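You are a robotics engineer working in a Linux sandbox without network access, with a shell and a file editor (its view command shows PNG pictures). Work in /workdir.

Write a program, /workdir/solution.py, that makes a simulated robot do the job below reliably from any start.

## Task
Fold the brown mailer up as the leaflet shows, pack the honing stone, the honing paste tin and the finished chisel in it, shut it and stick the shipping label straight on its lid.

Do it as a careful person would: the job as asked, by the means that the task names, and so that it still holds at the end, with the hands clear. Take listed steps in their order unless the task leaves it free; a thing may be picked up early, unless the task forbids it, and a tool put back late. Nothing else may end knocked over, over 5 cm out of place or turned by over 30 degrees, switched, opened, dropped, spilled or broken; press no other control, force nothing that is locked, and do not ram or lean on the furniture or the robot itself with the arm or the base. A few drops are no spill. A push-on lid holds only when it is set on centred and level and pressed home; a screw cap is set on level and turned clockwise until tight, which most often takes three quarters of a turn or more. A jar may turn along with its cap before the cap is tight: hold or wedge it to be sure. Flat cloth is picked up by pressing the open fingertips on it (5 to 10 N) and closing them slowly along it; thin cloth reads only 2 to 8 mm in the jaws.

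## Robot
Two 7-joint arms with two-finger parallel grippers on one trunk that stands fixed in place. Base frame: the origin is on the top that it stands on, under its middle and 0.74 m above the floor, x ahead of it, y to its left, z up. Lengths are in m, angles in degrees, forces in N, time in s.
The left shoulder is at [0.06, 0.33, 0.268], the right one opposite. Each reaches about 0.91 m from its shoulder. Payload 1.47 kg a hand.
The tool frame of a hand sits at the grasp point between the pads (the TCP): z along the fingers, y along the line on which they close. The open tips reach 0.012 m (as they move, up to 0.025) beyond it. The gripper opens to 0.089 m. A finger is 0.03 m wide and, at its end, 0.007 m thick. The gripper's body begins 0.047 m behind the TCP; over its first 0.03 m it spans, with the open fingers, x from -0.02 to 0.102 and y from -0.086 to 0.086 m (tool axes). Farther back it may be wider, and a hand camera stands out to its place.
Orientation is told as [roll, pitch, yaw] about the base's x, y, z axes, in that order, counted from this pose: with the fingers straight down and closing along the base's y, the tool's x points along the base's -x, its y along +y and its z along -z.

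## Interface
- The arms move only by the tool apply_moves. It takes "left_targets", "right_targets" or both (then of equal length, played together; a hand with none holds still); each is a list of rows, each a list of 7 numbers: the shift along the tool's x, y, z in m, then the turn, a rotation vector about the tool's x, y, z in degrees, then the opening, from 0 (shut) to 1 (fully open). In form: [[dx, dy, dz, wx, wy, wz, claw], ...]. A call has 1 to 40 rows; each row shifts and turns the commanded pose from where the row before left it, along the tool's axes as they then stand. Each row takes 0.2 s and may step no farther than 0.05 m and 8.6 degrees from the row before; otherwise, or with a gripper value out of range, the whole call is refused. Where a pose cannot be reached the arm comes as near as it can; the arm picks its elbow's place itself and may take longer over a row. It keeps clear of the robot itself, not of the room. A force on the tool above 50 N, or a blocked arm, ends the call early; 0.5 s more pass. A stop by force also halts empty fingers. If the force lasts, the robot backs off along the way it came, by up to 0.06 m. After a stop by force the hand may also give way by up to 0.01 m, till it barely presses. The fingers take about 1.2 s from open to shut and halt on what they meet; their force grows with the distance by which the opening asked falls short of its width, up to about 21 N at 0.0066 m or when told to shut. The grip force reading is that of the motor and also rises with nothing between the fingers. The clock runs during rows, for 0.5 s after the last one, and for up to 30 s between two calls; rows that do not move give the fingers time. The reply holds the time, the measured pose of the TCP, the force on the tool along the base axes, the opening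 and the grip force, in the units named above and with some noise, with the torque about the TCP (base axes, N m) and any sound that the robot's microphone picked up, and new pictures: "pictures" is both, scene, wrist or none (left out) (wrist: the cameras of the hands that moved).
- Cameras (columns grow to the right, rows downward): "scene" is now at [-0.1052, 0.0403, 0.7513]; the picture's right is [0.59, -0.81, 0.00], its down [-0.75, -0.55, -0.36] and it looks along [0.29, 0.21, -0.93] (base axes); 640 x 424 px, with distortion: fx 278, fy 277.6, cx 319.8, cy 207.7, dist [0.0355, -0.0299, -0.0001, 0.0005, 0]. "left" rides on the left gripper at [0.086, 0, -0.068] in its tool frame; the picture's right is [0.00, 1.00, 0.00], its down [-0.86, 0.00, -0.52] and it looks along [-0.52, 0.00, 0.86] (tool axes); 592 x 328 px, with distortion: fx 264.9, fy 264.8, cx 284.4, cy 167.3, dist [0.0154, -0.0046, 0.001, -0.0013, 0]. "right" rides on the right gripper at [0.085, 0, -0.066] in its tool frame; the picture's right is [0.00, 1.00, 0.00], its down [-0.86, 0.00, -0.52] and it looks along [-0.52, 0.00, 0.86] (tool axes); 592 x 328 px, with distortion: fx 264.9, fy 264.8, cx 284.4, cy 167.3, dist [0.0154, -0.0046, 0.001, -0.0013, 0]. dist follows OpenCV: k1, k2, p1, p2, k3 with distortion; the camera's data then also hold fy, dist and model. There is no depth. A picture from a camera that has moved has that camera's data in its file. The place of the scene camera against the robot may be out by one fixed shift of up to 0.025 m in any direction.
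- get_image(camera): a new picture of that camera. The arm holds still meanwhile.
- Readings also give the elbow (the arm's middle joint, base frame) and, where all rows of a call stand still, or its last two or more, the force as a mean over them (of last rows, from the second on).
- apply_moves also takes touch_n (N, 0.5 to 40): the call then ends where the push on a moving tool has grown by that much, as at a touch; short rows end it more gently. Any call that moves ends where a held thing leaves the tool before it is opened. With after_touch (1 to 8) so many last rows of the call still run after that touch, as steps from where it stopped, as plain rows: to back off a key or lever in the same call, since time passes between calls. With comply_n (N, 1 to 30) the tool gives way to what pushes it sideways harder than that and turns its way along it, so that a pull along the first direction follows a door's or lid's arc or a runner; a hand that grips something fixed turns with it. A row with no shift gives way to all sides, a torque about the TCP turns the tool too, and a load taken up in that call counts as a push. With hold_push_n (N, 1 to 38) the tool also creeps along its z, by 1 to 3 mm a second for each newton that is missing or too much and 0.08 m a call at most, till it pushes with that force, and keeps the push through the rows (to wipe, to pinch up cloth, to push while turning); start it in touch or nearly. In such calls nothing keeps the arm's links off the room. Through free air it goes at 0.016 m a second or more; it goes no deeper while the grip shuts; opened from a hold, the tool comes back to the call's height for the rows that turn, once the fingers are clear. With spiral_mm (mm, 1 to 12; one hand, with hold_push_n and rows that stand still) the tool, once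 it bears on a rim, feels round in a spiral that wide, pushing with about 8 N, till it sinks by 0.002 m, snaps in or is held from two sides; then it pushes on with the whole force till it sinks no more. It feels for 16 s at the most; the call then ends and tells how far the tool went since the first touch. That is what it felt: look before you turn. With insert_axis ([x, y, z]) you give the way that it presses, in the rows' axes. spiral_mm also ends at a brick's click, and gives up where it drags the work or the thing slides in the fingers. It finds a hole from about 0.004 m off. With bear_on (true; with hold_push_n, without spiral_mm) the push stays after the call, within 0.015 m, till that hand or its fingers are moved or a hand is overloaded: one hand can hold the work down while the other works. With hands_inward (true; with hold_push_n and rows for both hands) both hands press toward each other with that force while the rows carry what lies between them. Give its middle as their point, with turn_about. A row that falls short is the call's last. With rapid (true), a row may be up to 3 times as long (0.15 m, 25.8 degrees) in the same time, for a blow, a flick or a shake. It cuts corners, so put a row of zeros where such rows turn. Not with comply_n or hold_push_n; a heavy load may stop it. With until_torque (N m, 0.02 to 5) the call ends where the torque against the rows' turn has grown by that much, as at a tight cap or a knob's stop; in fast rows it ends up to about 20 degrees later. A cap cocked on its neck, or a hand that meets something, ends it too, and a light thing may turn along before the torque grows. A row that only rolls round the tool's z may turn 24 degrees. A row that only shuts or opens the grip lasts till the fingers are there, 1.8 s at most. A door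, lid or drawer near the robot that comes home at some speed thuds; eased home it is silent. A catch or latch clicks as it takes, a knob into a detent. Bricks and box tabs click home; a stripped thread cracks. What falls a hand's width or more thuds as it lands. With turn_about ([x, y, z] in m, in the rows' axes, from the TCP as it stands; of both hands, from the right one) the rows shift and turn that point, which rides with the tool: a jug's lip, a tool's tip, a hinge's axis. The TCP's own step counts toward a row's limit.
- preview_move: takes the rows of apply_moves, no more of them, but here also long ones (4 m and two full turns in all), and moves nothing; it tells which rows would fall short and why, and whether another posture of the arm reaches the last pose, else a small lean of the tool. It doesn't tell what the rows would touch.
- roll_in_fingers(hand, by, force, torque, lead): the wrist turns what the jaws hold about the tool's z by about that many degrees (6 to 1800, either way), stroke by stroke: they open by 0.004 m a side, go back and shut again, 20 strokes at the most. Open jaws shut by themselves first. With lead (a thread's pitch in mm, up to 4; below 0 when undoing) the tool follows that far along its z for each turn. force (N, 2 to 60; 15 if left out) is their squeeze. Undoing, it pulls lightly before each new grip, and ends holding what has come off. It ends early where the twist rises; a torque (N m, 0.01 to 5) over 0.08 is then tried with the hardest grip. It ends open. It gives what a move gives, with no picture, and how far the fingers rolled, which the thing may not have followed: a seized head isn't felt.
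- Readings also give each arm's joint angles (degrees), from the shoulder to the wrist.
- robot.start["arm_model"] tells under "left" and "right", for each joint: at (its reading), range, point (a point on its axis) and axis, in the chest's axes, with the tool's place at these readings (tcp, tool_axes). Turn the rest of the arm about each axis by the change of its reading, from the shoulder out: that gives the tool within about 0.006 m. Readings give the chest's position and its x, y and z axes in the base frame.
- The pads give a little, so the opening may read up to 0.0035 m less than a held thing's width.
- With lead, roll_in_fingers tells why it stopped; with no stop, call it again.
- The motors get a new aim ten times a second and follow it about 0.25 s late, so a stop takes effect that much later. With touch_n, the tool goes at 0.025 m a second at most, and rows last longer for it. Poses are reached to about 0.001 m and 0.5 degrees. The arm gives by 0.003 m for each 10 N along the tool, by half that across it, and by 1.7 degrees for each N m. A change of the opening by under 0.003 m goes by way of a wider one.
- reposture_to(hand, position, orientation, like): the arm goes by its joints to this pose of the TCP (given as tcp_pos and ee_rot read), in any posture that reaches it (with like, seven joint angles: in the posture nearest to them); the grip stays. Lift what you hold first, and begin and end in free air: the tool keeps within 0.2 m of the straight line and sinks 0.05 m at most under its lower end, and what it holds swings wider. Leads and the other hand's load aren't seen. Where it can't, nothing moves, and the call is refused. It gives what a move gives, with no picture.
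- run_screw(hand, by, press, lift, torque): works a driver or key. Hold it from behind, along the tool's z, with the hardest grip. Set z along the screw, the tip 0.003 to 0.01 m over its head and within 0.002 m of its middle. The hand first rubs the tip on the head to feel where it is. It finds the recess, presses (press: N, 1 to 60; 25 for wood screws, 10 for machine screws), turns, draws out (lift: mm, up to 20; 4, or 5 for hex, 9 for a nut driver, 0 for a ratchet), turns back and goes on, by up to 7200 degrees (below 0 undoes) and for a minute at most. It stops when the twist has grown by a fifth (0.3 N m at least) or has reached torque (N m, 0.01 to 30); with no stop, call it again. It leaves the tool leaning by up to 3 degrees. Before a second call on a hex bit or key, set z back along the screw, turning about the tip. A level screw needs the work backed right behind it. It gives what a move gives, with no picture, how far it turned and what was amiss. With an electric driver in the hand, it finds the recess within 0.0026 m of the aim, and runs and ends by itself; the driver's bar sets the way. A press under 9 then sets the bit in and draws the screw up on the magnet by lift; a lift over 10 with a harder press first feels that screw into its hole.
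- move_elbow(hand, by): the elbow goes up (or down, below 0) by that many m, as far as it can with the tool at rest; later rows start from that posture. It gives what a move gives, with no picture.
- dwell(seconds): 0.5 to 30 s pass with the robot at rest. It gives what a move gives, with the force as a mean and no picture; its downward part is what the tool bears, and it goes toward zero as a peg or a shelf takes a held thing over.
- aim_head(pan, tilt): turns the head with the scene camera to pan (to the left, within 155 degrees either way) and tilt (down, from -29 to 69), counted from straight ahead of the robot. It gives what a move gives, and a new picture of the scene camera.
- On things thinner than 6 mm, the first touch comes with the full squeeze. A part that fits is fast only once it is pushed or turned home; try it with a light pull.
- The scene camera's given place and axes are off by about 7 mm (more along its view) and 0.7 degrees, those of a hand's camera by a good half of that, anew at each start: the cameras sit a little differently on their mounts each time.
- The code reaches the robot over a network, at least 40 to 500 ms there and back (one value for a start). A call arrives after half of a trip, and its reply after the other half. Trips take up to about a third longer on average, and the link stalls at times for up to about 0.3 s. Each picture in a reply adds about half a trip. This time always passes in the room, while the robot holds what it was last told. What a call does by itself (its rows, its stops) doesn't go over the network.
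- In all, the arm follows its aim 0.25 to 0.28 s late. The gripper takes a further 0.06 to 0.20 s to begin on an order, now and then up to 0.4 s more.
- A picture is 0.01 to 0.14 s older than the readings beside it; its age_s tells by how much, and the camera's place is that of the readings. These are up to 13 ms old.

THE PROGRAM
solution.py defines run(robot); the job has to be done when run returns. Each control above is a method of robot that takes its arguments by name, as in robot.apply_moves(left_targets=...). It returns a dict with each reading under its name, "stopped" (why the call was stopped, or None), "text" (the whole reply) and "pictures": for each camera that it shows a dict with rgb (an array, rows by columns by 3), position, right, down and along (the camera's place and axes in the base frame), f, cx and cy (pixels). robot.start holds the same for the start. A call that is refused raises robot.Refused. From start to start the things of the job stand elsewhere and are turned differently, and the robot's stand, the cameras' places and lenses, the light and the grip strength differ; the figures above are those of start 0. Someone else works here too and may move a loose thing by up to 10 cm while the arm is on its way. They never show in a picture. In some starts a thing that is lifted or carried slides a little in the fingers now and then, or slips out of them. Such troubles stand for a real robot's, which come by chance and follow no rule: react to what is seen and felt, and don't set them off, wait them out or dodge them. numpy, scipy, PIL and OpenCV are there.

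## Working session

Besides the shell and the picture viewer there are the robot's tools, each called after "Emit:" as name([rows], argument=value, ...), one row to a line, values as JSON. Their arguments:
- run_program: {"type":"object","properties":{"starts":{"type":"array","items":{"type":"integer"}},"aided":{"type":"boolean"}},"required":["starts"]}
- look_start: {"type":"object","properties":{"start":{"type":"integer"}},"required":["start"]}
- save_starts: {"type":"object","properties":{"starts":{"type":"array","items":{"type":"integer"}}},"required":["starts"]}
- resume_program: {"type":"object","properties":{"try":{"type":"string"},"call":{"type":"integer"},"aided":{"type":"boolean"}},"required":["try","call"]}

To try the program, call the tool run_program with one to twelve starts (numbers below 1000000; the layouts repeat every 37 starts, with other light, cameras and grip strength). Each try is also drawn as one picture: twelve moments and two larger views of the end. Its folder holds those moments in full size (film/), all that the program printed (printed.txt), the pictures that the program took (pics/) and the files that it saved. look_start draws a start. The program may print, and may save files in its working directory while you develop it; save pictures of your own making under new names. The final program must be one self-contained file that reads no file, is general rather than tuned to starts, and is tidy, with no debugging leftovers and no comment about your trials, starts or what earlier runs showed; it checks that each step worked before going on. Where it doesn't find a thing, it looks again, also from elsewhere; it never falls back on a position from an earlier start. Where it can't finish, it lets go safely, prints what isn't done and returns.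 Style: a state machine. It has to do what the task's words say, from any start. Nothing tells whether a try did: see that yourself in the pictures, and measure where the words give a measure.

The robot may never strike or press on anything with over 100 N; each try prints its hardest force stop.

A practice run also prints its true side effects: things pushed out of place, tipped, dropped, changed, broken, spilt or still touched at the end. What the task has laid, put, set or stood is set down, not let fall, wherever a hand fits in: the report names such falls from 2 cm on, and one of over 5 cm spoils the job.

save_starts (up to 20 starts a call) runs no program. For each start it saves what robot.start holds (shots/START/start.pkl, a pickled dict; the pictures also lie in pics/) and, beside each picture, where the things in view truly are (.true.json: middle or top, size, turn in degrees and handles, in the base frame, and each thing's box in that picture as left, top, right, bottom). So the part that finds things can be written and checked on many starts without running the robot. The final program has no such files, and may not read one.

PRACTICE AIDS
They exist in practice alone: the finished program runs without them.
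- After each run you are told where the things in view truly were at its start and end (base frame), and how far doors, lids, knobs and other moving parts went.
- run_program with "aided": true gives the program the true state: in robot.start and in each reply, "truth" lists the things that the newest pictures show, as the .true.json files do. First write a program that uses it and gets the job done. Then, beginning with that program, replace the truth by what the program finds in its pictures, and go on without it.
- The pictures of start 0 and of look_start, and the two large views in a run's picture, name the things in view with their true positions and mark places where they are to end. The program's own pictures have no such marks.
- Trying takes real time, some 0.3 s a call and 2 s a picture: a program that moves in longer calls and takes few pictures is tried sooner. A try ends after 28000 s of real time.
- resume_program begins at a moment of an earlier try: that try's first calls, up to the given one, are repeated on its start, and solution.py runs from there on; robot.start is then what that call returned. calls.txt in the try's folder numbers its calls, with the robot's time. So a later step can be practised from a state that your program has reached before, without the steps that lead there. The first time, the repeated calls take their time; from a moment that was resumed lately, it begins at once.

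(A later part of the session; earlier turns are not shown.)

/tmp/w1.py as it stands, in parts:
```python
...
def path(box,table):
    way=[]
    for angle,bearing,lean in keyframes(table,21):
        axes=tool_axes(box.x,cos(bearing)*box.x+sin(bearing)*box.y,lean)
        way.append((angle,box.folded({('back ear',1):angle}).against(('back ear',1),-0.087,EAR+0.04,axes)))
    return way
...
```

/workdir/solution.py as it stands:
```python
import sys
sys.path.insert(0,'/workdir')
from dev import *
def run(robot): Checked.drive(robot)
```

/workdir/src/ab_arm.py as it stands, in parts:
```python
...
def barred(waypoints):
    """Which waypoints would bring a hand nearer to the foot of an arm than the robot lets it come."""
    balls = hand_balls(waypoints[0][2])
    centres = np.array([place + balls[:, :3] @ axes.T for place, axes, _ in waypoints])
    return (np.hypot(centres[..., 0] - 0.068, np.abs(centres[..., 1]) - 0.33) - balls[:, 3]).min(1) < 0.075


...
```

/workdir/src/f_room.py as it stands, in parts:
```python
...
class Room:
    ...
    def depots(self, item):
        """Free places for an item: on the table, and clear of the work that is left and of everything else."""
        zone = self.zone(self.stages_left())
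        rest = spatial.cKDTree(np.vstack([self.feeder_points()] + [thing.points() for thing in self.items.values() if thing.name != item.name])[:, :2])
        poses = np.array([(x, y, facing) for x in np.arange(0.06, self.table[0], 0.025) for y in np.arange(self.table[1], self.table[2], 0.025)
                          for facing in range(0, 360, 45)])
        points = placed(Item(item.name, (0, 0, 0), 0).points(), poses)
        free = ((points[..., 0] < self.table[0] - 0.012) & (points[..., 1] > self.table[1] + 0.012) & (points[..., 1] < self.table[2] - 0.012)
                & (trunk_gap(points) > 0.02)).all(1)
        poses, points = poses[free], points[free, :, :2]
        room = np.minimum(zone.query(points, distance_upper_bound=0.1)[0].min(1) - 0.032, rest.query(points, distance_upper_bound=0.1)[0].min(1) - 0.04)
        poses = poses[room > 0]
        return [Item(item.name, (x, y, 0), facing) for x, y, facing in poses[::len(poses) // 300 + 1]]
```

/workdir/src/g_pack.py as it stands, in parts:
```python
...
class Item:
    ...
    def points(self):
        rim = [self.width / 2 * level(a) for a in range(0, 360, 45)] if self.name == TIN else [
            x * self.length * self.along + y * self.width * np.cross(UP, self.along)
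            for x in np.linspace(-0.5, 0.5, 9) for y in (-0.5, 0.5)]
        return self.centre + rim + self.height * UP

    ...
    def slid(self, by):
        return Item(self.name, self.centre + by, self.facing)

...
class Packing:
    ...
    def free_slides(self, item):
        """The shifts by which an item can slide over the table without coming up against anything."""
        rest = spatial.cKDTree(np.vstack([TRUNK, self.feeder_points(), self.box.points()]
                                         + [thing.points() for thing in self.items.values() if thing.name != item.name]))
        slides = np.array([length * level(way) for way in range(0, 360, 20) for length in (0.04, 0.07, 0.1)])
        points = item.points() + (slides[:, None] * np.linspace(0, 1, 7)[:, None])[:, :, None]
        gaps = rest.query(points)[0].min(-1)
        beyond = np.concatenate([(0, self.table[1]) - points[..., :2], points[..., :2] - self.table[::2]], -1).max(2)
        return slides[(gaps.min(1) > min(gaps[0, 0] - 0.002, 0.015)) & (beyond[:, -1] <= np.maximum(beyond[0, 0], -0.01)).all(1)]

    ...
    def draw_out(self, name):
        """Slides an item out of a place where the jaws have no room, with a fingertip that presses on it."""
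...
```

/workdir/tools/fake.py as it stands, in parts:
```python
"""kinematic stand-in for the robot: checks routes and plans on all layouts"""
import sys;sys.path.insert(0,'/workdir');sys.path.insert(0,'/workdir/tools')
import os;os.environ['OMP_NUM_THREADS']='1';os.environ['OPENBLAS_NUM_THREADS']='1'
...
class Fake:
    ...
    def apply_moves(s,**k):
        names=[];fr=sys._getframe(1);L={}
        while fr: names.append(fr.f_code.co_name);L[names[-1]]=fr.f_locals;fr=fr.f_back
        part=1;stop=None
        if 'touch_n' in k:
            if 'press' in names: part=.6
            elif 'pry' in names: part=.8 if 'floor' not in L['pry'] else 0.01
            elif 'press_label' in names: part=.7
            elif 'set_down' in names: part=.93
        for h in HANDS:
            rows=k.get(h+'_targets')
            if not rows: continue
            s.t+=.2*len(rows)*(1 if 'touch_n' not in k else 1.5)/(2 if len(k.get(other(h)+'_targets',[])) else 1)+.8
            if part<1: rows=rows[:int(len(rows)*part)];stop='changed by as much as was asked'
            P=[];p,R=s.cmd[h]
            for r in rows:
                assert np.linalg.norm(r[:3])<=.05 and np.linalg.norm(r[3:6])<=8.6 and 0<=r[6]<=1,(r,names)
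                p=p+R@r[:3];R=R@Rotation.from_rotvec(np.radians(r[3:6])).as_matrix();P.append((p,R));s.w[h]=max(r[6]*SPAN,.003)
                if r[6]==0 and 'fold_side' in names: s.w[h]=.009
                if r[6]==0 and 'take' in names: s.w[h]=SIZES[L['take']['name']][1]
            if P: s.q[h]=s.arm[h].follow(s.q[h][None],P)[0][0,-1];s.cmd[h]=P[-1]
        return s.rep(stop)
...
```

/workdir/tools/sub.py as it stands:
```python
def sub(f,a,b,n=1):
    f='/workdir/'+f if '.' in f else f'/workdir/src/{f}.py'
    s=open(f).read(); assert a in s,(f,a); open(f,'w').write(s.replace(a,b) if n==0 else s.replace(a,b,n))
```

```bash
cd /workdir; python - <<'EOF'
import sys;sys.path.insert(0,'/workdir/tools')
from sub import sub
sub('g_pack','''if thing.name != item.name]))
        slides =''','''if thing.name != item.name])[:, :2])
        slides =''')
sub('g_pack','''        points = item.points() + (slides[:, None] * np.linspace(0, 1, 7)[:, None])[:, :, None]
''','''        points = np.array([[item.slid(part * by).points()[:, :2] for part in np.linspace(0, 1, 7)] for by in slides])
''')
sub('g_pack','''[(0, self.table[1]) - points[..., :2], points[..., :2] - self.table[::2]]''','''[(0, self.table[1]) - points, points - self.table[::2]]''')
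sub('tools/fake.py',"elif 'press_label' in names:","elif 'press_label' in names or 'draw_out' in names:")
EOF
timeout 570 python tools/fake.py -q 11 26 20 36 28 15 34 14 > /tmp/f.txt; cut -c1-200 /tmp/f.txt
```

```text
GRIP finished chisel left 10.74
GRIP finished chisel right 10.52
    ok 11 782s robot, 28s cpu, swings 116 []
GRIP finished chisel left 1.18
GRIP finished chisel right 0.12
GRIP honing stone left 10.66
GRIP honing stone right 0.24
    ok 20 812s robot, 14s cpu, swings 115 ['hisel']
GRIP honing stone left 0.0
GRIP honing stone right 0.0
GRIP honing paste tin left 0.0
GRIP honing paste tin right 0.0
   elbow [-22. -21.  64. 166.  40.  30.   4.] [ 32. -11.   0. 168.   0.  24.  32.]
GRIP honing stone left 0.04
GRIP honing stone right 10.14
GRIP finished chisel left 1.32
GRIP finished chisel right 0.06
    26 ('pack', 'finished chisel') no free way was found for the right hand ['pack:249', 'shift_aside:238', 'go:49'] (np.int64(5), np.int64(5), array([ 0.261, -0.005,  0.229,  0.123]), array([0, 1, 1,
GRIP honing stone left 10.92
GRIP honing stone right 10.7
    ok 36 768s robot, 17s cpu, swings 109 []
GRIP finished chisel left 1.32
GRIP finished chisel right 0.06
    26 ('pack', 'finished chisel') no free way was found for the right hand ['pack:249', 'shift_aside:238', 'go:49'] (np.int64(5), np.int64(5), array([ 0.155, -0.008,  0.062,  0.168]), array([0, 1, 1,
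GRIP finished chisel left 0.0
GRIP finished chisel right 0.0
    ok 28 791s robot, 21s cpu, swings 116 ['hisel']
   elbow [-35. -21.  59. 168.  39.  30.  -3.] [ 14. -14.   0. 170.   0.  24.  24.]
GRIP honing stone left 1.16
GRIP honing stone right 0.14
    ok 15 792s robot, 19s cpu, swings 114 []
GRIP honing stone left 0.52
GRIP honing stone right 0.11
    ok 34 753s robot, 13s cpu, swings 105 []
GRIP finished chisel left 1.32
GRIP finished chisel right 0.06
    ok 26 1018s robot, 118s cpu, swings 171 ['stone', 'e tin']
GRIP honing stone left 11.2
GRIP honing stone right 0.04
   elbow [-33. -17.  62. 164.  34.  28.   8.] [ 21. -10.   0. 166.   0.  24.  31.]
    ok 14 754s robot, 25s cpu, swings 104 ['stone']
```

```bash
cd /workdir; cat tools/build.py; cat src/e_fold.py src/h_label.py
```

```text
"""build.py [out]: the self-contained program"""
import glob,re,sys
head='''"""Folds a flat mailer up, packs three things in it, shuts it and sticks a label on its lid.

The mailer is modelled as rigid panels on creases, and that model is fitted to the pictures after each move that
changes it. Job is the state machine: it picks the next step from what has been seen and felt, and tries a step anew
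when its check fails. Lengths are in m, angles in degrees, forces in N.
"""
'''
s=head+''.join(open(f).read() for f in sorted(glob.glob('/workdir/src/*.py')))
s=''.join(l for l in s.splitlines(True) if '#DEBUG' not in l)
s=s.replace("    def begin(self, name):\n        pass\n\n","").replace("            self.begin(name)\n","")
assert 'begin(' not in s and 'self.why' not in s and 'self.costs' not in s
compile(s,'x','exec')
open(sys.argv[1] if len(sys.argv)>1 else '/tmp/final.py','w').write(s);print(s.count('\n'),'lines; longest',max(map(len,s.split('\n'))))


# ---------------------------------------------------------------- folding

EAR_SET = 74                        # an ear that rests at this fold lets its side come up
WING_SET = 78                       # and a wing at this fold goes into the tray
BACK_HELD = 86                      # lower, the back wall's ear blocks a side's top; upright, the wall itself does
ROLLED_WIDTH = 0.0112               # of a side between the fingers, with its tabs in their slots


class Folding:
    """The steps of the leaflet up to the open tray."""

    def pry(self, hand, crease, outward):
        """Bends up the front wall as it lies flat: the flank of the shut fingers presses on its cut edge and takes it along."""
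        rig = self.rig
        start = tip_at(crease + (WALL + 0.021) * outward + 0.011 * UP, tool_axes(outward), 0)
        self.reach(hand, "edge", [start, moved(start, 0.03 * UP - 0.035 * outward)], back=0.03)
        rig.shift(hand, -0.0135 * UP, touch_n=2, step=0.004)
        floor = rig.pose(hand)[0][2]
        for _ in range(6):
            before = rig.pose(hand)[0]
            hover = rig.aim[hand][0] + (floor + 0.0004 - before[2]) * UP
            felt = rig.move(hand, [(hover,), (hover - 0.009 * outward,)], touch_n=2.5, step=0.002)
            if felt and (before - rig.pose(hand)[0]) @ outward < 0.0012:
                break
        else:
            raise Failed("the edge of the card was not felt")
        for force in (8, 13):
            rig.push(hand, STILL * 3, -outward - 0.2 * UP, force)
        seated = rig.aim[hand][0] - arc(outward, 0, WALL)
        rig.push(hand, [(seated + arc(outward, a, WALL),) for a in np.linspace(4, 40, 10)], -arc(outward, 13, 1), 13)
        rig.shift(hand, arc(outward, 0, WALL + 0.012) - arc(outward, 40, WALL) * vec(1, 1, 0), step=0.015)

    def raise_front_wall(self):
        rig, side = self.rig, self.front_side
        hand, holder = near_hand(side), near_hand(-side)
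        self.stand_by(hand)
        self.hold_down(holder, "base", on_base(self.box, side, self.base_lean), 26, 6 * self.box.x)
        box = self.look()
        if box.folds["front"] < 10:
            self.pry(hand, box.on("base", FRONT, 0.028 * side), box.x)
            box = self.look({"front": 16})
            if box.folds["front"] < 8:
                raise Failed("the front wall did not come up")
        way = scoop_path(box, side)
        self.reach(hand, "front wall", way + carrying_path(on_front_wall(box, side, 65), box, self.places["lift"][0]), 0.3)
        rig.move(hand, way[1:2] + STILL, step=0.005)
        rig.move(hand, way[2:], step=0.01)
        rig.move(hand, [on_front_wall(box, side, 65, 0.2)], step=0.004)
        rig.set_grip(hand, 0)
        if rig.width(hand) < 0.0015:
            raise Failed("the front wall was not caught")
        self.box = box.folded({"front": 65})
        self.stand_by(holder)
        self.look({"front": 65})

    def start_back_wall(self):
        """Breaks the back crease: the base is tipped up by its front wall while the lid is held flat."""
        rig, side = self.rig, self.front_side
        hand, holder = near_hand(side), near_hand(-side)
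        if not self.holds(holder, "flat side"):
            self.stand_by(holder)
        if not self.holds(hand, "front wall"):
            self.grasp(hand, "front wall", [on_front_wall(self.box, side, self.box.folds["front"], 0.4)])
            rig.move(hand, [on_front_wall(self.box, side, 65)])
            self.look({"front": 65})
        self.bring("lift", side)
        box = self.box
        rig.move(hand, [on_front_wall(box, side, angle) for angle in (72, 80, 88, 95, 102, 94, 86, 78, 70, 65)])
        self.reach(holder, "lid", [backed(on_flat_lid(box, -side), 0.015)], back=0.2)
        rig.move(holder, [on_flat_lid(box, -side)], step=0.005)
        rig.move(hand, [base_lifted(box, side, tilt) for tilt in (*np.linspace(0, 90, 16), *np.linspace(90, 42, 7))])
        self.let_go(holder)
        rig.move(hand, [base_lifted(box, side, tilt) for tilt in np.linspace(42, 0, 7)])
        self.stand_by(holder)
        self.look(STARTED | {"front": 65})

    def hold_blank(self, stage):
        """Holds the blank down by one side. Gives that side and the free hand."""
        side = self.places[stage][1]
        hand, holder = near_hand(-side), near_hand(side)
        if self.astray(stage):
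            self.bring(stage, -side)
        if not self.holds(holder, "flat side"):
            if not self.holds(hand, "front wall"):
                self.stand_by(hand)
            self.hold_down(holder, "flat side", on_flat_side(self.look(), side), 18)
        sprung = {"front": STARTED["front"]} if self.holds(hand, "front wall") and stage == "front" else {}
        self.stand_by(hand)
        self.look(sprung)
        return side, hand

    def right_mailer(self):
        """Brings the tipped mailer back down on its base, and goes on holding it."""
        stage = self.stages_left()[0]
        side = self.places[stage][1] * (1 if self.try_number % 2 else -1)
        hand, way = near_hand(side), righting_path(self.box, side)
        self.stand_by(other(hand))
        self.reach(hand, "air", way)
        self.rig.move(hand, way, step=0.012)
        self.box = self.box.rocked(0)
        self.engage(hand, "flat side", back=0.05)
        self.rig.press(hand, 18)
        self.look()

    def crease_front_wall(self):
        """Lays the wall right over and presses its crease, so that it stays upright."""
        side, hand = self.hold_blank("front")
        rig, way = self.rig, front_path(self.box, side)
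        self.reach(hand, "wall", way)
        self.unsettle(*both_sides({"front ear": 0}))
        rig.move(hand, way[:-1], step=0.015)
        for force in (20, 27, 31, 35, 38):
            short = way[-1][0] - rig.pose(hand)[0]
            if short[2] > -0.002:
                break
            rig.push(hand, STILL * 4, short * vec(1, 1, 0) + 2 * short[2] * UP, force)
        rig.move(hand, way[-2:4:-1])
        self.stand_by(hand)
        self.look(both_sides({"front": 90, "front ear": -34}))

    def raise_back_wall(self):
        side, hand = self.hold_blank("back")
        rig, box = self.rig, self.box
        way = back_path(box, side)
        self.reach(hand, "wall", way, back=0.03)
        rig.move(hand, way[:21], step=0.02)
        rig.move(hand, way[21:], step=0.01)
        rig.move(hand, way[20:3:-1], step=0.03)
        self.let_go(other(hand))
        rig.shift(hand, -0.02 * box.x)
        self.box = box.folded({"back": 66, "lid": 13})
        self.stand_by(other(hand), hand)
        self.look({"back": 66, "lid": 13})

    def fold_ears(self, side):
        rig, hand = self.rig, near_hand(side)
        self.bring(("ears", side), -side)
        for end, name in ((-1, ("back ear", side)), (1, ("front ear", side))):
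            if self.box.folds[name] < EAR_SET:
                way = ear_path(self.box, end, side)
                self.reach(hand, "ear", [backed(way[0], 0.05), *way], back=0.065)
                self.unsettle(name)
                rig.move(hand, way + STILL, step=0.02)
                rig.move(hand, way[:-10:-1])
                self.let_go(hand)
                if self.look({name: 88, "back": 52}).folds[name] >= EAR_SET:
                    self.settle({name: self.box.folds[name]})

    def take_back_ear(self, side):
        """Draws the back wall upright by that ear."""
        rig, hand, box, ear = self.rig, near_hand(side), self.box, ("back ear", side)
        way = [on_back_ear(box, side, back) for back in np.linspace(box.folds["back"], BACK_HELD, 7)]
        self.unsettle(ear)
        self.grasp(hand, "back ear", [on_back_ear(box, side, box.folds["back"], 0.33, box.folds[ear]), *way], 0.33)
        rig.move(hand, way)
        for _ in range(3):
            box = self.look({"back": BACK_HELD, ear: 89})
            if abs(box.folds["back"] - BACK_HELD) < 2.5:
                return
            rig.move(hand, [turned(rig.aim[hand], box.on("base", BACK, 0), turn(box.y, BACK_HELD - box.folds["back"]))], step=0.01)
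        if box.folds["back"] < 80:
            raise Failed("the back wall did not come upright")

    def bend_lid_back(self, side):
        """Takes the lid's wings out of the way of the sides."""
        hand, way = near_hand(side), lid_back_path(self.box, side)
        self.reach(hand, "lid", way, back=0.04)
        self.rig.move(hand, way + way[-2::-1], step=0.03)
        self.let_go(hand)
        self.look({"lid": -14, "back": self.box.folds["back"]})

    def fold_side(self, side):
        """The other hand holds the back wall upright for the first side, and the first side for the second."""
        rig, hand, holder = self.rig, near_hand(side), near_hand(-side)
        self.bring("sides")
        if not self.holds(holder, "side wall"):
            self.stand_by(hand, holder)
            self.look()
            if self.is_rolled(-side):
                self.grasp(holder, "side wall", [on_side_wall(self.box, -side, 0.35)], 0.8)
            else:
                self.take_back_ear(-side)
        if self.box.folds["lid"] > -7:
            self.bend_lid_back(side)
        box = self.box
        way = side_path(box, side)
        self.unsettle(*side_panels(side))
        self.latched.discard(side)
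        if box.folds["outer", side] < 15:
            below = under_side(box, side)
            self.reach(hand, "side", [moved(below, 0.03 * side * box.y + 0.004 * UP), *way])
            lift = [turned(rig.aim[holder], box.on("base", 0, -side * SIDE), turn(side * box.x, tilt)) for tilt in np.linspace(0, 10, 6)]
            rig.move(holder, lift)
            rig.move(hand, [below], step=0.015)
            rig.together({holder: lift[::-1], hand: [(below[0] + (way[0][0] - below[0]) * part,) for part in np.linspace(0, 1, 6) ** 2]})
        else:
            self.reach(hand, "side", way)
        rig.move(hand, way[:11], step=0.02)
        self.engage(hand, "side", 0.72, 0.08)
        box = self.look({("outer", side): 89} | {(kind, side): max(8, box.folds[kind, side]) for kind in ("top", "inner")})
        way = side_path(box, side)
        if rig.move(hand, way[11:], step=0.015, touch_n=18):
            raise Failed("a side would not roll in")
        shut = on_side_wall(box, side)
        rig.move(hand, [(way[-1][0] + (shut[0] - way[-1][0]) * part, None, way[-1][2] * (1 - part))
                        for part in (0.2, 0.4, 0.6, 0.8, 1)] + STILL * 3)
        self.engage(hand, "side wall", 0.8, 0.075)
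        for force in (8, 14, 20):
            if rig.width(hand) > ROLLED_WIDTH:
                rig.push(hand, STILL * 6, side * box.y, force)
        if rig.width(hand) > ROLLED_WIDTH:
            raise Failed("the tabs of a side did not reach their slots")
        clicks = rig.clicks
        self.stroke_home(hand)
        self.settle({("front ear", side): 90, ("back ear", side): 90, "front": 89, "back": 84})
        self.box = self.box.folded({("outer", side): 90})
        if not self.is_rolled(-side):
            self.let_go(holder)
            rig.lift_elbow(hand)
        self.see_side(side, clicks)
        if self.holds(holder, "side wall") and -side not in self.latched:
            clicks = rig.clicks
            self.stroke_home(holder)
            self.see_side(-side, clicks)

    def stroke_home(self, hand):
        """Strokes the inner wall down with a light grip, till its tabs click. Without that it may spring out again,
        and the fingers must open wide to get free of it."""
        rig, clicks, place = self.rig, self.rig.clicks, self.rig.aim[hand][0]
        for grip in (0.09, 0.07, 0.05):
            rig.set_grip(hand, 0.14)
            rig.move(hand, [(place + 0.013 * UP,)], step=0.005)
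            rig.set_grip(hand, grip)
            rig.move(hand, [(place + 0.001 * UP,)] + STILL * 5, step=0.003)
            if rig.clicks > clicks:
                self.engage(hand, "side wall", 0.3, 0.075)
                break
        rig.set_grip(hand, 0.14)
        rig.move(hand, [(place,)])
        rig.set_grip(hand, 0)

    def see_side(self, side, clicks):
        """Checks a rolled side. It is fast if its tabs have clicked since that many clicks had been heard."""
        if self.rig.clicks > clicks:
            self.latched.add(side)
            self.settle(dict(zip(side_panels(side), (90, 82, 97))))
        self.look({} if side in self.latched else {("top", side): 76, ("inner", side): 104})
        if not self.is_rolled(side):
            raise Failed("a side has sprung open")

    def is_rolled(self, side):
        return self.box.folds["outer", side] > 80 and self.box.folds["top", side] + self.box.folds["inner", side] > 160

    def hold_tray(self, side, stage):
        """Presses on the top of that side, which also takes its tabs home."""
        hand = near_hand(side)
        self.bring(stage)
        if not self.holds(hand, "side top"):
            if not self.holds(other(hand), "side wall") and not self.holds(other(hand), "side top"):
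                self.stand_by(other(hand))
            self.let_go(hand)
            box, clicks = self.look(), self.rig.clicks
            self.hold_down(hand, "side top", on_side_top(box, side), 22)
            self.stand_by(other(hand))
            self.see_side(side, clicks)
            return self.box
        return self.look()

    def seat_side(self, side):
        self.hold_tray(side, ("wing", -side))

    def fold_wing(self, side):
        rig, hand, box = self.rig, near_hand(side), self.hold_tray(-side, ("wing", side))
        name, upright = ("wing", side), 90 - box.folds["back"]
        self.unsettle(name)
        if box.folds[name] < 45:
            way = [on_wing(box, side, upright, angle) for angle in (*np.linspace(box.folds[name], 125, 17), *np.linspace(125, 68, 8))]
            self.grasp(hand, "wing", [on_wing(box, side, (box.folds["lid"] + upright) / 2, box.folds[name], 0.55), *way])
            rig.move(hand, way)
            self.let_go(hand)
            box = self.look({name: 62, "lid": -1})
        way = pinch_path(box, side)
        self.reach(hand, "wing", way, 0.6, 0.025)
        rig.move(hand, way + STILL * 4, step=0.01)
        rig.move(hand, way[:2:-1] + [way[0][:1]])
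        self.box = box.folded({name: 87})
        self.stand_by(hand)
        if self.look({name: 85, "lid": -5}).folds[name] >= WING_SET:
            self.settle({name: 87})

    def fold_tuck(self):
        side = self.places["tuck"][1]
        rig, hand, box = self.rig, near_hand(side), self.hold_tray(-side, "tuck")
        lid, tuck = box.folds["lid"], box.folds["tuck"]
        self.unsettle("tuck")
        way = [on_tuck(box, side, *at) for at in (*keyframes([(lid, tuck + 10), (-48, 55), (-52, 104)], 15),
                                                  *keyframes([(-52, 104), (-20, 55)], 6))]
        self.grasp(hand, "tuck", [on_tuck(box, side, lid, tuck + (90 - box.folds["back"] - lid) / 2, 0.6), *way])
        rig.move(hand, way)
        self.box = box.folded({"lid": -17, "tuck": 52})
        self.stand_by(hand, other(hand))
        self.look({"lid": -17, "tuck": 52})


# ---------------------------------------------------------------- the label

BEND = LABEL / 6                    # from the label's middle to where its gripped end bends
BITE = 0.0183                       # from there to the fingertips
CORNER = 0.042                      # from its middle line to the fingers' middle
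LABEL_SPOT = (-0.003, 0.025)        # where its middle belongs on the lid
LID_TOP = 0.0645


def on_label(label, side, pitch, roll=0.0, grip=0.0, out=0.0):
    """The hand of that side at a corner of the label's free end. The label is given by its middle and heading."""
    centre, ahead = label[0], level(label[1])
    aside = side * np.cross(UP, ahead)
    tip = centre + BEND * ahead + CORNER * aside + arc(ahead, pitch, BITE + out) + 0.0008 * UP
    return turned(tip_at(tip, tool_axes(aside, ahead, 90 - pitch), grip), centre + BEND * aside, turn(side * ahead, roll))


def laying_path(box, side):
    """The label's far edge meets the lid first; then the rest is lowered on to it."""
    edge = box.at(LABEL_SPOT[0] - LABEL / 2, LABEL_SPOT[1] + side * CORNER, LID_TOP + 0.001)
    return [tip_at(edge + arc(box.x, chord, reach), tool_axes(side * box.y, box.x, 90 - pitch), 0) for chord, pitch, reach in
            keyframes([(76, 70, 0.085), (55, 58, 0.085), (32, 48, 0.0842), (8.3, 40, 0.0816)], 16)]


def regripped(waypoint, shift, swing):
    """That waypoint for a hand in which the label has slid by shift and turned by swing."""
    axes = waypoint[1] @ turn(EY, -swing)
    return waypoint[0] - axes @ shift, axes, waypoint[2]


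def off_label(box, side):
    return moved(laying_path(box, side)[-1], 0.032 * box.x + 0.008 * UP)[:2] + (0.08,)


def on_laid_label(box, side):
    """The hand of that side, as it keeps the label down while the other one lets go."""
    return tip_at(box.at(LABEL_SPOT[0] - 0.017, LABEL_SPOT[1] + 0.005 * side, LID_TOP),
                  tool_axes(side * box.y, side * box.y - 0.6 * box.x, 15), 0)


class Labelling:
    """Takes the label off its feeder and sticks it on the lid."""

    def take_label(self):
        """Peels it from one corner."""
        rig, side = self.rig, self.label_side
        hand = near_hand(side)
        self.stand_by(other(hand))
        self.let_go(hand)
        before = self.feeder
        for bearing, distance, slant in ((0, 0.2, 45), (0, 0.25, 52), (35 * side, 0.24, 50)):
            with contextlib.suppress(NoWay):
                self.go(hand, view(before[0], before[1] + bearing, distance, slant))
                break
        if not self.find("feeder", hand) or np.linalg.norm(self.feeder[0] - before[0]) > 0.03:
            raise Failed("the label was not where it had been")
        label = self.feeder
        place, axes, grip = on_label(label, side, 5, grip=0.2, out=0.035)
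        self.reach(hand, "label", [(place + 0.025 * UP + 0.01 * level(label[1]), axes, grip), on_label(label, side, 22, 18)], 0.2)
        if rig.move(hand, [(place - 0.003 * UP,), on_label(label, side, 5, grip=0.2)], step=0.005, touch_n=7):
            raise Failed("a finger met the feeder")
        rig.set_grip(hand, 0)
        rig.move(hand, [on_label(label, side, *at) for at in ((12, 4), (18, 10), (22, 18))] + STILL, swing=3)
        place, axes, _ = on_label(label, side, 25)
        if rig.move(hand, [(place + 0.025 * UP, axes)], step=0.004, touch_n=8):
            rig.move(hand, [on_label(label, side, 5)], step=0.01)
            raise Failed("the label would not peel")
        del self.busy[hand]
        self.label_state = "in hand"
        rig.move(hand, [(place + 0.12 * UP, on_label(label, side, 45)[1])], step=0.02)
        rig.load[hand] = np.array([(x, 0, z) for x in (-0.08, -0.04, 0) for z in (0.06, 0.1)])

    def return_label(self):
        """Lays a label that cannot be used back on its feeder."""
        hand, laid = near_hand(self.label_side), on_label(self.feeder, self.label_side, 25)
        self.stand_by(other(hand))
        self.go(hand, moved(laid, 0.06 * UP), [laid])
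        self.rig.move(hand, [moved(laid, 0.004 * UP)], step=0.01, touch_n=6)
        self.engage(hand, "label", 0.1, 0.05)
        self.label_state = "on its feeder"

    def lay_label(self):
        rig, side = self.rig, self.label_side
        hand, helper = near_hand(side), near_hand(-side)
        self.stand_by(helper)
        box = self.look()
        way = laying_path(box, side) + [off_label(box, side)]
        self.go(hand, moved(way[0], 0.03 * UP), way)
        place, axes = rig.pose(hand)
        pictures = [picture for picture in self.snap("scene", helper) if abs(unit(picture.eye - place) @ axes[:, 1]) > 0.2]
        shift, swing, seen = self.slip("label", hand, vec(-CORNER, 0, tip_reach(0) + BITE + BEND), turn(EX, 90), pictures)
        if seen and (np.linalg.norm(shift) > 0.005 or abs(swing) > 4):
            way = [regripped(pose, shift, swing) for pose in way]
        rig.check(hand, way)
        self.engage(hand, "label", 0.08, 0.04)
        self.label_state = "laid"
        rig.move(hand, way[:1] + STILL * 2, step=0.005)
        rig.move(hand, way[1:-1], step=0.008)
        rig.load[hand] = np.zeros((0, 3))
        with contextlib.suppress(NoWay):
            self.hold_down(helper, "label", on_laid_label(box, -side), 12)
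        rig.set_grip(hand, 0.08)
        rig.move(hand, way[-1:], step=0.004)
        self.engage(hand, "air")
        self.let_go(hand, helper)

    def press_label(self):
        """Dabs it all over, so that no part of it can be pushed into a fold."""
        rig, hand = self.rig, near_hand(-self.label_side)
        self.stand_by(other(hand), hand)
        box = self.look()
        if not self.spot_laid_label():
            self.label_state = "on its feeder"
            raise Failed("the label is not on the lid")
        axes, rows = tool_axes(box.x), (-1, 0, 1)
        spots = [self.label[0] * vec(1, 1, 0) + LABEL / 3 * (row * box.x + place * (1 - 2 * (row % 2)) * box.y) + LID_TOP * UP
                 for row in rows for place in rows]
        self.reach(hand, "label", [tip_at(spot + 0.02 * UP, axes, 0) for spot in spots])
        for spot in spots:
            rig.move(hand, [(rig.aim[hand][0] + 0.012 * UP,), tip_at(spot + 0.007 * UP, axes, 0)])
            rig.shift(hand, -0.017 * UP, step=0.003, touch_n=9)
        self.stand_by(hand)
        self.look()
        if not self.spot_laid_label():
            raise Failed("the label did not stay on the lid")
        self.label_state = "pressed"
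```

```bash
cd /workdir; python tools/build.py /workdir/solution.py; python -m pyflakes solution.py 2>&1 | head; python - <<'EOF'
import ast,re
s=open('/workdir/solution.py').read();t=ast.parse(s)
names=[n.name for n in ast.walk(t) if isinstance(n,(ast.FunctionDef,ast.ClassDef))]+[x.id for n in t.body if isinstance(n,ast.Assign) for g in n.targets for x in ast.walk(g) if isinstance(x,ast.Name)]
print('unused',[n for n in names if len(re.findall(r'\b'+n+r'\b',s))<2])
print([l.strip() for l in s.split('\n') if 'print(' in l or 'open(' in l])
EOF
rm -rf /tmp/src_079; cp -r src /tmp/src_079; cp solution.py /tmp/final_079.py
```

```text
2708 lines; longest 152
python3.13: No module named pyflakes
unused ['angle_between']
['print("gave up at the step:", *name)', 'print("not done:", part)', 'print("trouble:", trouble)']
```

Emit:
run_program(starts=[37,41,42,46,55,60,61,66,67,68,70,159])

```text
start 37: the program ran to its end; ended at 791 s after 584 calls; force stops 0; side effects: none; picture: runs/079_start37/film.png
truly, at the start (base frame, m): brown mailer middle [0.282, 0.136, 0.002], turned 109.0 degrees; honing stone middle [0.139, -0.143, 0.009], turned 106.0 degrees; brown mailer inside top [0.278, 0.135, 0.003], turned 109.0 degrees; honing paste tin middle [0.318, -0.183, 0.009], turned 69.0 degrees; finished chisel middle [0.225, -0.176, 0.01], turned -77.0 degrees; shipping label middle [0.156, 0.494, 0.075], turned 85.0 degrees; brown mailer left inner wall middle [0.35, -0.061, 0.002], turned to 0.0 degrees (shut 90.0, open 0.0); brown mailer left wall top middle [0.338, -0.029, 0.002], turned to 0.0 degrees (shut 90.0, open 0.0); brown mailer left outer wall middle [0.327, 0.004, 0.002], turned to 0.0 degrees (shut 90.0, open 0.0); brown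 mailer left front ear middle [0.411, 0.041, 0.002], turned to -0.0 degrees (shut 90.0, open 0.0); brown mailer left back ear middle [0.238, -0.019, 0.002], turned to 0.0 degrees (shut 90.0, open 0.0); brown mailer right front ear middle [0.325, 0.291, 0.002], turned to -0.0 degrees (shut 90.0, open 0.0); brown mailer front wall middle [0.369, 0.167, 0.002], turned to 0.0 degrees (shut 90.0, open 0.0); brown mailer right outer wall middle [0.236, 0.269, 0.002], turned to 0.0 degrees (shut 90.0, open 0.0); brown mailer right wall top middle [0.225, 0.302, 0.002], turned to 0.0 degrees (shut 90.0, open 0.0); brown mailer right inner wall middle [0.214, 0.334, 0.002], turned to 0.0 degrees (shut 90.0, open 0.0)
truly, at the end (base frame, m): shipping label middle [0.362, 0.229, 0.064], turned 91.0 degrees; brown mailer right wall top middle [0.364, 0.309, 0.065], turned to 83.8 degrees (shut 90.0, open 0.0); brown mailer left wall top middle [0.367, 0.098, 0.065], turned to 84.7 degrees (shut 90.0, open 0.0); brown mailer right lid wing middle [0.36, 0.301, 0.039], turned to 89.1 degrees (shut 90.0, open 0.0); brown mailer left lid wing middle [0.362, 0.106, 0.039], turned to 89.1 degrees (shut 90.0, open 0.0); brown mailer right outer wall middle [0.364, 0.312, 0.033], turned to 89.6 degrees (shut 90.0, open 0.0); brown mailer right inner wall middle [0.364, 0.305, 0.034], turned to 95.6 degrees (shut 90.0, open 0.0); brown mailer left outer wall middle [0.367, 0.095, 0.033], turned to 89.6 degrees (shut 90.0, open 0.0); brown mailer left inner wall middle [0.367, 0.102, 0.034], turned to 94.7 degrees (shut 90.0, open 0.0); brown mailer lid middle [0.361, 0.204, 0.062], turned to 94.8 degrees (shut 90.0, open 0.0); brown mailer front wall middle [0.427, 0.204, 0.033],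 turned to 89.2 degrees (shut 90.0, open 0.0); brown mailer tuck flap middle [0.422, 0.204, 0.032], turned to 84.4 degrees (shut 90.0, open 0.0); brown mailer back wall middle [0.302, 0.203, 0.033], turned to 87.4 degrees (shut 90.0, open 0.0)
truly, parts that move: brown mailer left inner wall turns from 90 (shut) to 0 (open) degrees: 0 at the start, 0 to 108.8 on the way, 94.7 at the end; brown mailer left wall top turns from 90 (shut) to 0 (open) degrees: 0 at the start, -0.7 to 94.5 on the way, 84.7 at the end; brown mailer left outer wall turns from 90 (shut) to 0 (open) degrees: 0 at the start, -0.1 to 90.4 on the way, 89.6 at the end; brown mailer left front ear turns from 90 (shut) to 0 (open) degrees: -0 at the start, -60.7 to 167 on the way, 89.5 at the end; brown mailer left back ear turns from 90 (shut) to 0 (open) degrees: 0 at the start, -2.9 to 170.7 on the way, 89.5 at the end; brown mailer right front ear turns from 90 (shut) to 0 (open) degrees: -0 at the start, -60.7 to 166.1 on the way, 89.5 at the end; brown mailer front wall turns from 90 (shut) to 0 (open) degrees: 0 at the start, 0 to 159.7 on the way, 89.2 at the end; brown mailer right outer wall turns from 90 (shut) to 0 (open) degrees: 0 at the start, 0 to 90.4 on the way, 89.6 at the end
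trouble: no free way was found for the left hand

start 41: the program ran to its end; ended at 791 s after 580 calls; force stops 0; side effects: none; picture: runs/079_start41/film.png
truly, at the start (base frame, m): brown mailer middle [0.258, 0.138, 0.002], turned 71.0 degrees; honing stone middle [0.129, -0.186, 0.009], turned 63.0 degrees; brown mailer inside top [0.255, 0.139, 0.003], turned 71.0 degrees; honing paste tin middle [0.324, -0.103, 0.009], turned 48.0 degrees; finished chisel middle [0.316, -0.329, 0.01], turned 97.0 degrees; shipping label middle [0.161, 0.479, 0.075], turned 69.0 degrees; brown mailer right front ear middle [0.388, 0.233, 0.002], turned to -0.0 degrees (shut 90.0, open 0.0); brown mailer right wall top middle [0.315, 0.303, 0.002], turned to 0.0 degrees (shut 90.0, open 0.0); brown mailer right outer wall middle [0.304, 0.27, 0.002], turned to 0.0 degrees (shut 90.0, open 0.0); brown mailer right inner wall middle [0.327, 0.335, 0.002], turned to 0.0 degrees (shut 90.0, open 0.0); brown mailer left front ear middle [0.302, -0.017, 0.002], turned to -0.0 degrees (shut 90.0, open 0.0); brown mailer front wall middle [0.346, 0.107, 0.002], turned to 0.0 degrees (shut 90.0, open 0.0); brown mailer right back ear middle [0.215, 0.293, 0.002], turned to 0.0 degrees (shut 90.0, open 0.0); brown mailer left inner wall middle [0.19, -0.06, 0.002], turned to 0.0 degrees (shut 90.0, open 0.0); brown mailer left wall top middle [0.201, -0.028, 0.002], turned to 0.0 degrees (shut 90.0, open 0.0); brown mailer left outer wall middle [0.213, 0.005, 0.002], turned to 0.0 degrees (shut 90.0, open 0.0)
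truly, at the end (base frame, m): shipping label middle [0.363, 0.186, 0.064], turned 91.0 degrees; brown mailer left wall top middle [0.37, 0.055, 0.065], turned to 83.0 degrees (shut 90.0, open 0.0); brown mailer right wall top middle [0.366, 0.265, 0.065], turned to 88.2 degrees (shut 90.0, open 0.0); brown mailer left lid wing middle [0.365, 0.063, 0.039], turned to 89.1 degrees (shut 90.0, open 0.0); brown mailer right lid wing middle [0.362, 0.257, 0.039], turned to 89.1 degrees (shut 90.0, open 0.0); brown mailer left outer wall middle [0.37, 0.052, 0.033], turned to 89.6 degrees (shut 90.0, open 0.0); brown mailer right outer wall middle [0.366, 0.269, 0.033], turned to 89.5 degrees (shut 90.0, open 0.0); brown mailer left inner wall middle [0.37, 0.059, 0.034], turned to 96.3 degrees (shut 90.0, open 0.0); brown mailer right inner wall middle [0.366, 0.262, 0.034], turned to 91.2 degrees (shut 90.0, open 0.0); brown mailer lid middle [0.364, 0.16, 0.062], turned to 94.7 degrees (shut 90.0, open 0.0); brown mailer front wall middle [0.43, 0.161, 0.033], turned to 89.3 degrees (shut 90.0, open 0.0); brown mailer tuck flap middle [0.425, 0.161, 0.032], turned to 84.5 degrees (shut 90.0, open 0.0); brown mailer back wall middle [0.305, 0.159, 0.033], turned to 87.5 degrees (shut 90.0, open 0.0)
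truly, parts that move: brown mailer right front ear turns from 90 (shut) to 0 (open) degrees: -0 at the start, -69.5 to 166.4 on the way, 89.5 at the end; brown mailer right wall top turns from 90 (shut) to 0 (open) degrees: 0 at the start, 0 to 99 on the way, 88.2 at the end; brown mailer right outer wall turns from 90 (shut) to 0 (open) degrees: 0 at the start, 0 to 90.4 on the way, 89.5 at the end; brown mailer right inner wall turns from 90 (shut) to 0 (open) degrees: 0 at the start, 0 to 108.5 on the way, 91.2 at the end; brown mailer left front ear turns from 90 (shut) to 0 (open) degrees: -0 at the start, -69.5 to 166.9 on the way, 89.5 at the end; brown mailer front wall turns from 90 (shut) to 0 (open) degrees: 0 at the start, 0 to 161.7 on the way, 89.3 at the end; brown mailer right back ear turns from 90 (shut) to 0 (open) degrees: 0 at the start, -0.9 to 163.6 on the way, 89.5 at the end; brown mailer left inner wall turns from 90 (shut) to 0 (open) degrees: 0 at the start, 0 to 108.8 on the way, 96.3 at the end

start 42: the program ran to its end; ended at 797 s after 547 calls; force stops 0; side effects: none; picture: runs/079_start42/film.png
truly, at the start (base frame, m): brown mailer middle [0.226, -0.161, 0.002], turned 110.0 degrees; honing stone middle [0.206, -0.632, 0.009], turned -112.0 degrees; brown mailer inside top [0.222, -0.162, 0.003], turned 110.0 degrees; honing paste tin middle [0.342, -0.624, 0.009], turned 112.0 degrees; finished chisel middle [0.246, -0.446, 0.01], turned -24.0 degrees; shipping label middle [0.131, 0.128, 0.075], turned 80.0 degrees; brown mailer front wall middle [0.313, -0.129, 0.002], turned to 0.0 degrees (shut 90.0, open 0.0); brown mailer right front ear middle [0.266, -0.005, 0.002], turned to -0.0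 degrees (shut 90.0, open 0.0); brown mailer right outer wall middle [0.177, -0.03, 0.002], turned to 0.0 degrees (shut 90.0, open 0.0); brown mailer left front ear middle [0.358, -0.253, 0.002], turned to -0.0 degrees (shut 90.0, open 0.0); brown mailer right wall top middle [0.165, 0.003, 0.002], turned to 0.0 degrees (shut 90.0, open 0.0); brown mailer right inner wall middle [0.153, 0.035, 0.002], turned to 0.0 degrees (shut 90.0, open 0.0); maple dowel middle [0.187, -0.972, 0.033], turned 90.0 degrees; brown mailer left outer wall middle [0.275, -0.292, 0.002], turned to 0.0 degrees (shut 90.0, open 0.0); maple dowel middle [0.187, -1.014, 0.033], turned 90.0 degrees; brown mailer right back ear middle [0.094, -0.069, 0.002], turned to 0.0 degrees (shut 90.0, open 0.0)
truly, at the end (base frame, m): shipping label middle [0.325, -0.055, 0.064], turned 109.0 degrees; brown mailer left wall top middle [0.369, -0.179, 0.065], turned to 83.9 degrees (shut 90.0, open 0.0); brown mailer right wall top middle [0.3, 0.02, 0.065], turned to 82.9 degrees (shut 90.0, open 0.0); brown mailer left lid wing middle [0.363, -0.173, 0.039], turned to 89.1 degrees (shut 90.0, open 0.0); brown mailer left outer wall middle [0.37, -0.182, 0.033], turned to 89.6 degrees (shut 90.0, open 0.0); brown mailer left inner wall middle [0.368, -0.175, 0.034], turned to 95.4 degrees (shut 90.0, open 0.0); brown mailer right front ear middle [0.333, 0.031, 0.032], turned to 89.5 degrees (shut 90.0, open 0.0); brown mailer right lid wing middle [0.3, 0.012, 0.039], turned to 89.1 degrees (shut 90.0, open 0.0); brown mailer front wall middle [0.393, -0.059, 0.033], turned to 89.0 degrees (shut 90.0, open 0.0); brown mailer lid middle [0.331, -0.08, 0.062], turned to 94.0 degrees (shut 90.0, open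 0.0); brown mailer right inner wall middle [0.302, 0.017, 0.034], turned to 96.4 degrees (shut 90.0, open 0.0); brown mailer right outer wall middle [0.299, 0.023, 0.033], turned to 89.6 degrees (shut 90.0, open 0.0); brown mailer tuck flap middle [0.389, -0.061, 0.032], turned to 85.2 degrees (shut 90.0, open 0.0); brown mailer back wall middle [0.276, -0.1, 0.033], turned to 88.2 degrees (shut 90.0, open 0.0); label feeder middle [0.099, 0.134, 0.038], turned 80.0 degrees
truly, parts that move: brown mailer front wall turns from 90 (shut) to 0 (open) degrees: 0 at the start, 0 to 159.6 on the way, 89 at the end; brown mailer right front ear turns from 90 (shut) to 0 (open) degrees: -0 at the start, -60.9 to 164.7 on the way, 89.5 at the end; brown mailer right outer wall turns from 90 (shut) to 0 (open) degrees: 0 at the start, -0.1 to 90.4 on the way, 89.6 at the end; brown mailer left front ear turns from 90 (shut) to 0 (open) degrees: -0 at the start, -60.9 to 165.8 on the way, 89.5 at the end; brown mailer right wall top turns from 90 (shut) to 0 (open) degrees: 0 at the start, -0.6 to 98.9 on the way, 82.9 at the end; brown mailer right inner wall turns from 90 (shut) to 0 (open) degrees: 0 at the start, 0 to 109.9 on the way, 96.4 at the end; brown mailer left outer wall turns from 90 (shut) to 0 (open) degrees: 0 at the start, 0 to 90.4 on the way, 89.6 at the end; brown mailer right back ear turns from 90 (shut) to 0 (open) degrees: 0 at the start, -3.2 to 165.4 on the way, 89.5 at the end

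start 46: the program ran to its end; ended at 895 s after 556 calls; force stops 0; side effects: none; picture: runs/079_start46/film.png
truly, at the start (base frame, m): brown mailer middle [0.234, 0.011, 0.002], turned 81.0 degrees; honing stone middle [0.199, -0.34, 0.009], turned -129.0 degrees; brown mailer inside top [0.23, 0.011, 0.003], turned 81.0 degrees; honing paste tin middle [0.371, -0.348, 0.009], turned 114.0 degrees; finished chisel middle [0.317, -0.191, 0.01], turned -153.0 degrees; shipping label middle [0.306, 0.5, 0.075], turned 106.0 degrees; brown mailer right front ear middle [0.344, 0.128, 0.002], turned to -0.0 degrees (shut 90.0, open 0.0); brown mailer left front ear middle [0.304, -0.134, 0.002], turned to -0.0 degrees (shut 90.0, open 0.0); brown mailer front wall middle [0.325, -0.003, 0.002], turned to 0.0 degrees (shut 90.0, open 0.0); brown mailer right outer wall middle [0.255, 0.149, 0.002], turned to 0.0 degrees (shut 90.0, open 0.0); brown mailer right wall top middle [0.26, 0.184, 0.002], turned to 0.0 degrees (shut 90.0, open 0.0); brown mailer right inner wall middle [0.265, 0.218, 0.002], turned to 0.0 degrees (shut 90.0, open 0.0); brown mailer left inner wall middle [0.202, -0.196, 0.002], turned to 0.0 degrees (shut 90.0, open 0.0); brown mailer left wall top middle [0.207, -0.162, 0.002], turned to 0.0 degrees (shut 90.0, open 0.0); brown mailer left outer wall middle [0.212, -0.128, 0.002], turned to 0.0 degrees (shut 90.0, open 0.0); brown mailer right back ear middle [0.163, 0.156, 0.002], turned to 0.0 degrees (shut 90.0, open 0.0)
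truly, at the end (base frame, m): shipping label middle [0.39, 0.109, 0.064], turned 92.0 degrees; brown mailer left wall top middle [0.397, -0.021, 0.065], turned to 84.5 degrees (shut 90.0, open 0.0); brown mailer right wall top middle [0.391, 0.189, 0.065], turned to 88.4 degrees (shut 90.0, open 0.0); brown mailer left lid wing middle [0.393, -0.013, 0.039], turned to 89.1 degrees (shut 90.0, open 0.0); brown mailer right lid wing middle [0.389, 0.181, 0.039], turned to 89.1 degrees (shut 90.0, open 0.0); brown mailer left outer wall middle [0.397, -0.024, 0.033], turned to 89.6 degrees (shut 90.0, open 0.0); brown mailer left inner wall middle [0.396, -0.017, 0.034], turned to 94.8 degrees (shut 90.0, open 0.0); brown mailer right outer wall middle [0.391, 0.193, 0.033], turned to 89.6 degrees (shut 90.0, open 0.0); brown mailer right inner wall middle [0.391, 0.185, 0.034], turned to 90.9 degrees (shut 90.0, open 0.0); brown mailer lid middle [0.391, 0.084, 0.062], turned to 93.4 degrees (shut 90.0, open 0.0); brown mailer front wall middle [0.455, 0.086, 0.033], turned to 90.8 degrees (shut 90.0, open 0.0); brown mailer tuck flap middle [0.451, 0.086, 0.032], turned to 85.9 degrees (shut 90.0, open 0.0); brown mailer back wall middle [0.332, 0.083, 0.033], turned to 88.8 degrees (shut 90.0, open 0.0); label feeder middle [0.274, 0.491, 0.038], turned 106.0 degrees
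truly, parts that move: brown mailer right front ear turns from 90 (shut) to 0 (open) degrees: -0 at the start, -72.5 to 166 on the way, 89.5 at the end; brown mailer left front ear turns from 90 (shut) to 0 (open) degrees: -0 at the start, -72.5 to 165.4 on the way, 89.6 at the end; brown mailer front wall turns from 90 (shut) to 0 (open) degrees: 0 at the start, 0 to 162.4 on the way, 90.8 at the end; brown mailer right outer wall turns from 90 (shut) to 0 (open) degrees: 0 at the start, 0 to 90.4 on the way, 89.6 at the end; brown mailer right wall top turns from 90 (shut) to 0 (open) degrees: 0 at the start, 0 to 98.9 on the way, 88.4 at the end; brown mailer right inner wall turns from 90 (shut) to 0 (open) degrees: 0 at the start, 0 to 108.8 on the way, 90.9 at the end; brown mailer left inner wall turns from 90 (shut) to 0 (open) degrees: 0 at the start, 0 to 109 on the way, 94.8 at the end; brown mailer left wall top turns from 90 (shut) to 0 (open) degrees: 0 at the start, -0.6 to 99.1 on the way, 84.5 at the end

start 55: the program ran to its end; ended at 818 s after 616 calls; force stops 0; side effects: none; picture: runs/079_start55/film.png
truly, at the start (base frame, m): brown mailer middle [0.225, 0.058, 0.002], turned 71.0 degrees; honing stone middle [0.287, -0.202, 0.009], turned -75.0 degrees; brown mailer inside top [0.221, 0.059, 0.003], turned 71.0 degrees; honing paste tin middle [0.282, -0.325, 0.009], turned 95.0 degrees; finished chisel middle [0.093, -0.174, 0.01], turned -20.0 degrees; brown mailer left front ear middle [0.269, -0.097, 0.002], turned to -0.0 degrees (shut 90.0, open 0.0); brown mailer right front ear middle [0.355, 0.154, 0.002], turned to -0.0 degrees (shut 90.0, open 0.0); brown mailer front wall middle [0.313, 0.028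, 0.002], turned to 0.0 degrees (shut 90.0, open 0.0); brown mailer right wall top middle [0.282, 0.224, 0.002], turned to 0.0 degrees (shut 90.0, open 0.0); brown mailer right inner wall middle [0.293, 0.256, 0.002], turned to 0.0 degrees (shut 90.0, open 0.0); brown mailer right outer wall middle [0.27, 0.191, 0.002], turned to 0.0 degrees (shut 90.0, open 0.0); brown mailer left outer wall middle [0.18, -0.074, 0.002], turned to 0.0 degrees (shut 90.0, open 0.0); brown mailer left wall top middle [0.169, -0.107, 0.002], turned to 0.0 degrees (shut 90.0, open 0.0); brown mailer left inner wall middle [0.158, -0.14, 0.002], turned to 0.0 degrees (shut 90.0, open 0.0); brown mailer right back ear middle [0.181, 0.213, 0.002], turned to 0.0 degrees (shut 90.0, open 0.0); brown mailer back wall middle [0.137, 0.088, 0.002], turned to -0.0 degrees (shut 90.0, open 0.0)
truly, at the end (base frame, m): shipping label middle [0.311, 0.187, 0.064], turned 92.0 degrees; brown mailer left wall top middle [0.316, 0.059, 0.065], turned to 83.4 degrees (shut 90.0, open 0.0); brown mailer right wall top middle [0.31, 0.269, 0.065], turned to 89.0 degrees (shut 90.0, open 0.0); brown mailer left lid wing middle [0.312, 0.066, 0.039], turned to 89.1 degrees (shut 90.0, open 0.0); brown mailer right lid wing middle [0.307, 0.261, 0.039], turned to 89.1 degrees (shut 90.0, open 0.0); brown mailer left outer wall middle [0.316, 0.055, 0.033], turned to 89.6 degrees (shut 90.0, open 0.0); brown mailer left inner wall middle [0.316, 0.062, 0.034], turned to 95.9 degrees (shut 90.0, open 0.0); brown mailer right outer wall middle [0.31, 0.272, 0.033], turned to 89.6 degrees (shut 90.0, open 0.0); brown mailer right inner wall middle [0.31, 0.265, 0.034], turned to 90.3 degrees (shut 90.0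, open 0.0); brown mailer lid middle [0.309, 0.164, 0.062], turned to 94.3 degrees (shut 90.0, open 0.0); brown mailer front wall middle [0.375, 0.165, 0.033], turned to 89.4 degrees (shut 90.0, open 0.0); brown mailer tuck flap middle [0.37, 0.165, 0.032], turned to 85.0 degrees (shut 90.0, open 0.0); brown mailer back wall middle [0.25, 0.162, 0.033], turned to 87.9 degrees (shut 90.0, open 0.0)
truly, parts that move: brown mailer left front ear turns from 90 (shut) to 0 (open) degrees: -0 at the start, -58.1 to 166.4 on the way, 89.5 at the end; brown mailer right front ear turns from 90 (shut) to 0 (open) degrees: -0 at the start, -58.1 to 166.1 on the way, 89.5 at the end; brown mailer front wall turns from 90 (shut) to 0 (open) degrees: 0 at the start, 0 to 158.9 on the way, 89.4 at the end; brown mailer right wall top turns from 90 (shut) to 0 (open) degrees: 0 at the start, 0 to 98.7 on the way, 89 at the end; brown mailer right inner wall turns from 90 (shut) to 0 (open) degrees: 0 at the start, 0 to 108.8 on the way, 90.3 at the end; brown mailer right outer wall turns from 90 (shut) to 0 (open) degrees: 0 at the start, 0 to 90.4 on the way, 89.6 at the end; brown mailer left outer wall turns from 90 (shut) to 0 (open) degrees: 0 at the start, -0.7 to 90.4 on the way, 89.6 at the end; brown mailer left wall top turns from 90 (shut) to 0 (open) degrees: 0 at the start, -0.6 to 99.2 on the way, 83.4 at the end
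trouble: a move ended early: stopped in row 1 (left hand): the held thing left the tool; the commanded pose is now the measured one

start 60: the program ran to its end; ended at 766 s after 513 calls; force stops 0; side effects: none; picture: runs/079_start60/film.png
truly, at the start (base frame, m): brown mailer middle [0.291, -0.206, 0.002], turned 104.0 degrees; honing stone middle [0.375, -0.532, 0.009], turned 173.0 degrees; brown mailer inside top [0.287, -0.207, 0.003], turned 104.0 degrees; honing paste tin middle [0.386, -0.686, 0.009], turned -153.0 degrees; finished chisel middle [0.182, -0.573, 0.01], turned -100.0 degrees; shipping label middle [0.18, 0.163, 0.075], turned 65.0 degrees; brown mailer right front ear middle [0.348, -0.055, 0.002], turned to -0.0 degrees (shut 90.0, open 0.0); brown mailer front wall middle [0.381, -0.183, 0.002], turned to 0.0 degrees (shut 90.0, open 0.0); brown mailer right outer wall middle [0.257, -0.071, 0.002], turned to 0.0 degrees (shut 90.0, open 0.0); brown mailer right wall top middle [0.248, -0.037, 0.002], turned to 0.0 degrees (shut 90.0, open 0.0); brown mailer right inner wall middle [0.24, -0.004, 0.002], turned to 0.0 degrees (shut 90.0, open 0.0); brown mailer left front ear middle [0.413, -0.312, 0.002], turned to -0.0 degrees (shut 90.0, open 0.0); brown mailer right back ear middle [0.17, -0.101, 0.002], turned to 0.0 degrees (shut 90.0, open 0.0); brown mailer back wall middle [0.201, -0.229, 0.002], turned to -0.0 degrees (shut 90.0, open 0.0); brown mailer left outer wall middle [0.326, -0.342, 0.002], turned to 0.0 degrees (shut 90.0, open 0.0); brown mailer left wall top middle [0.334, -0.376, 0.002], turned to 0.0 degrees (shut 90.0, open 0.0)
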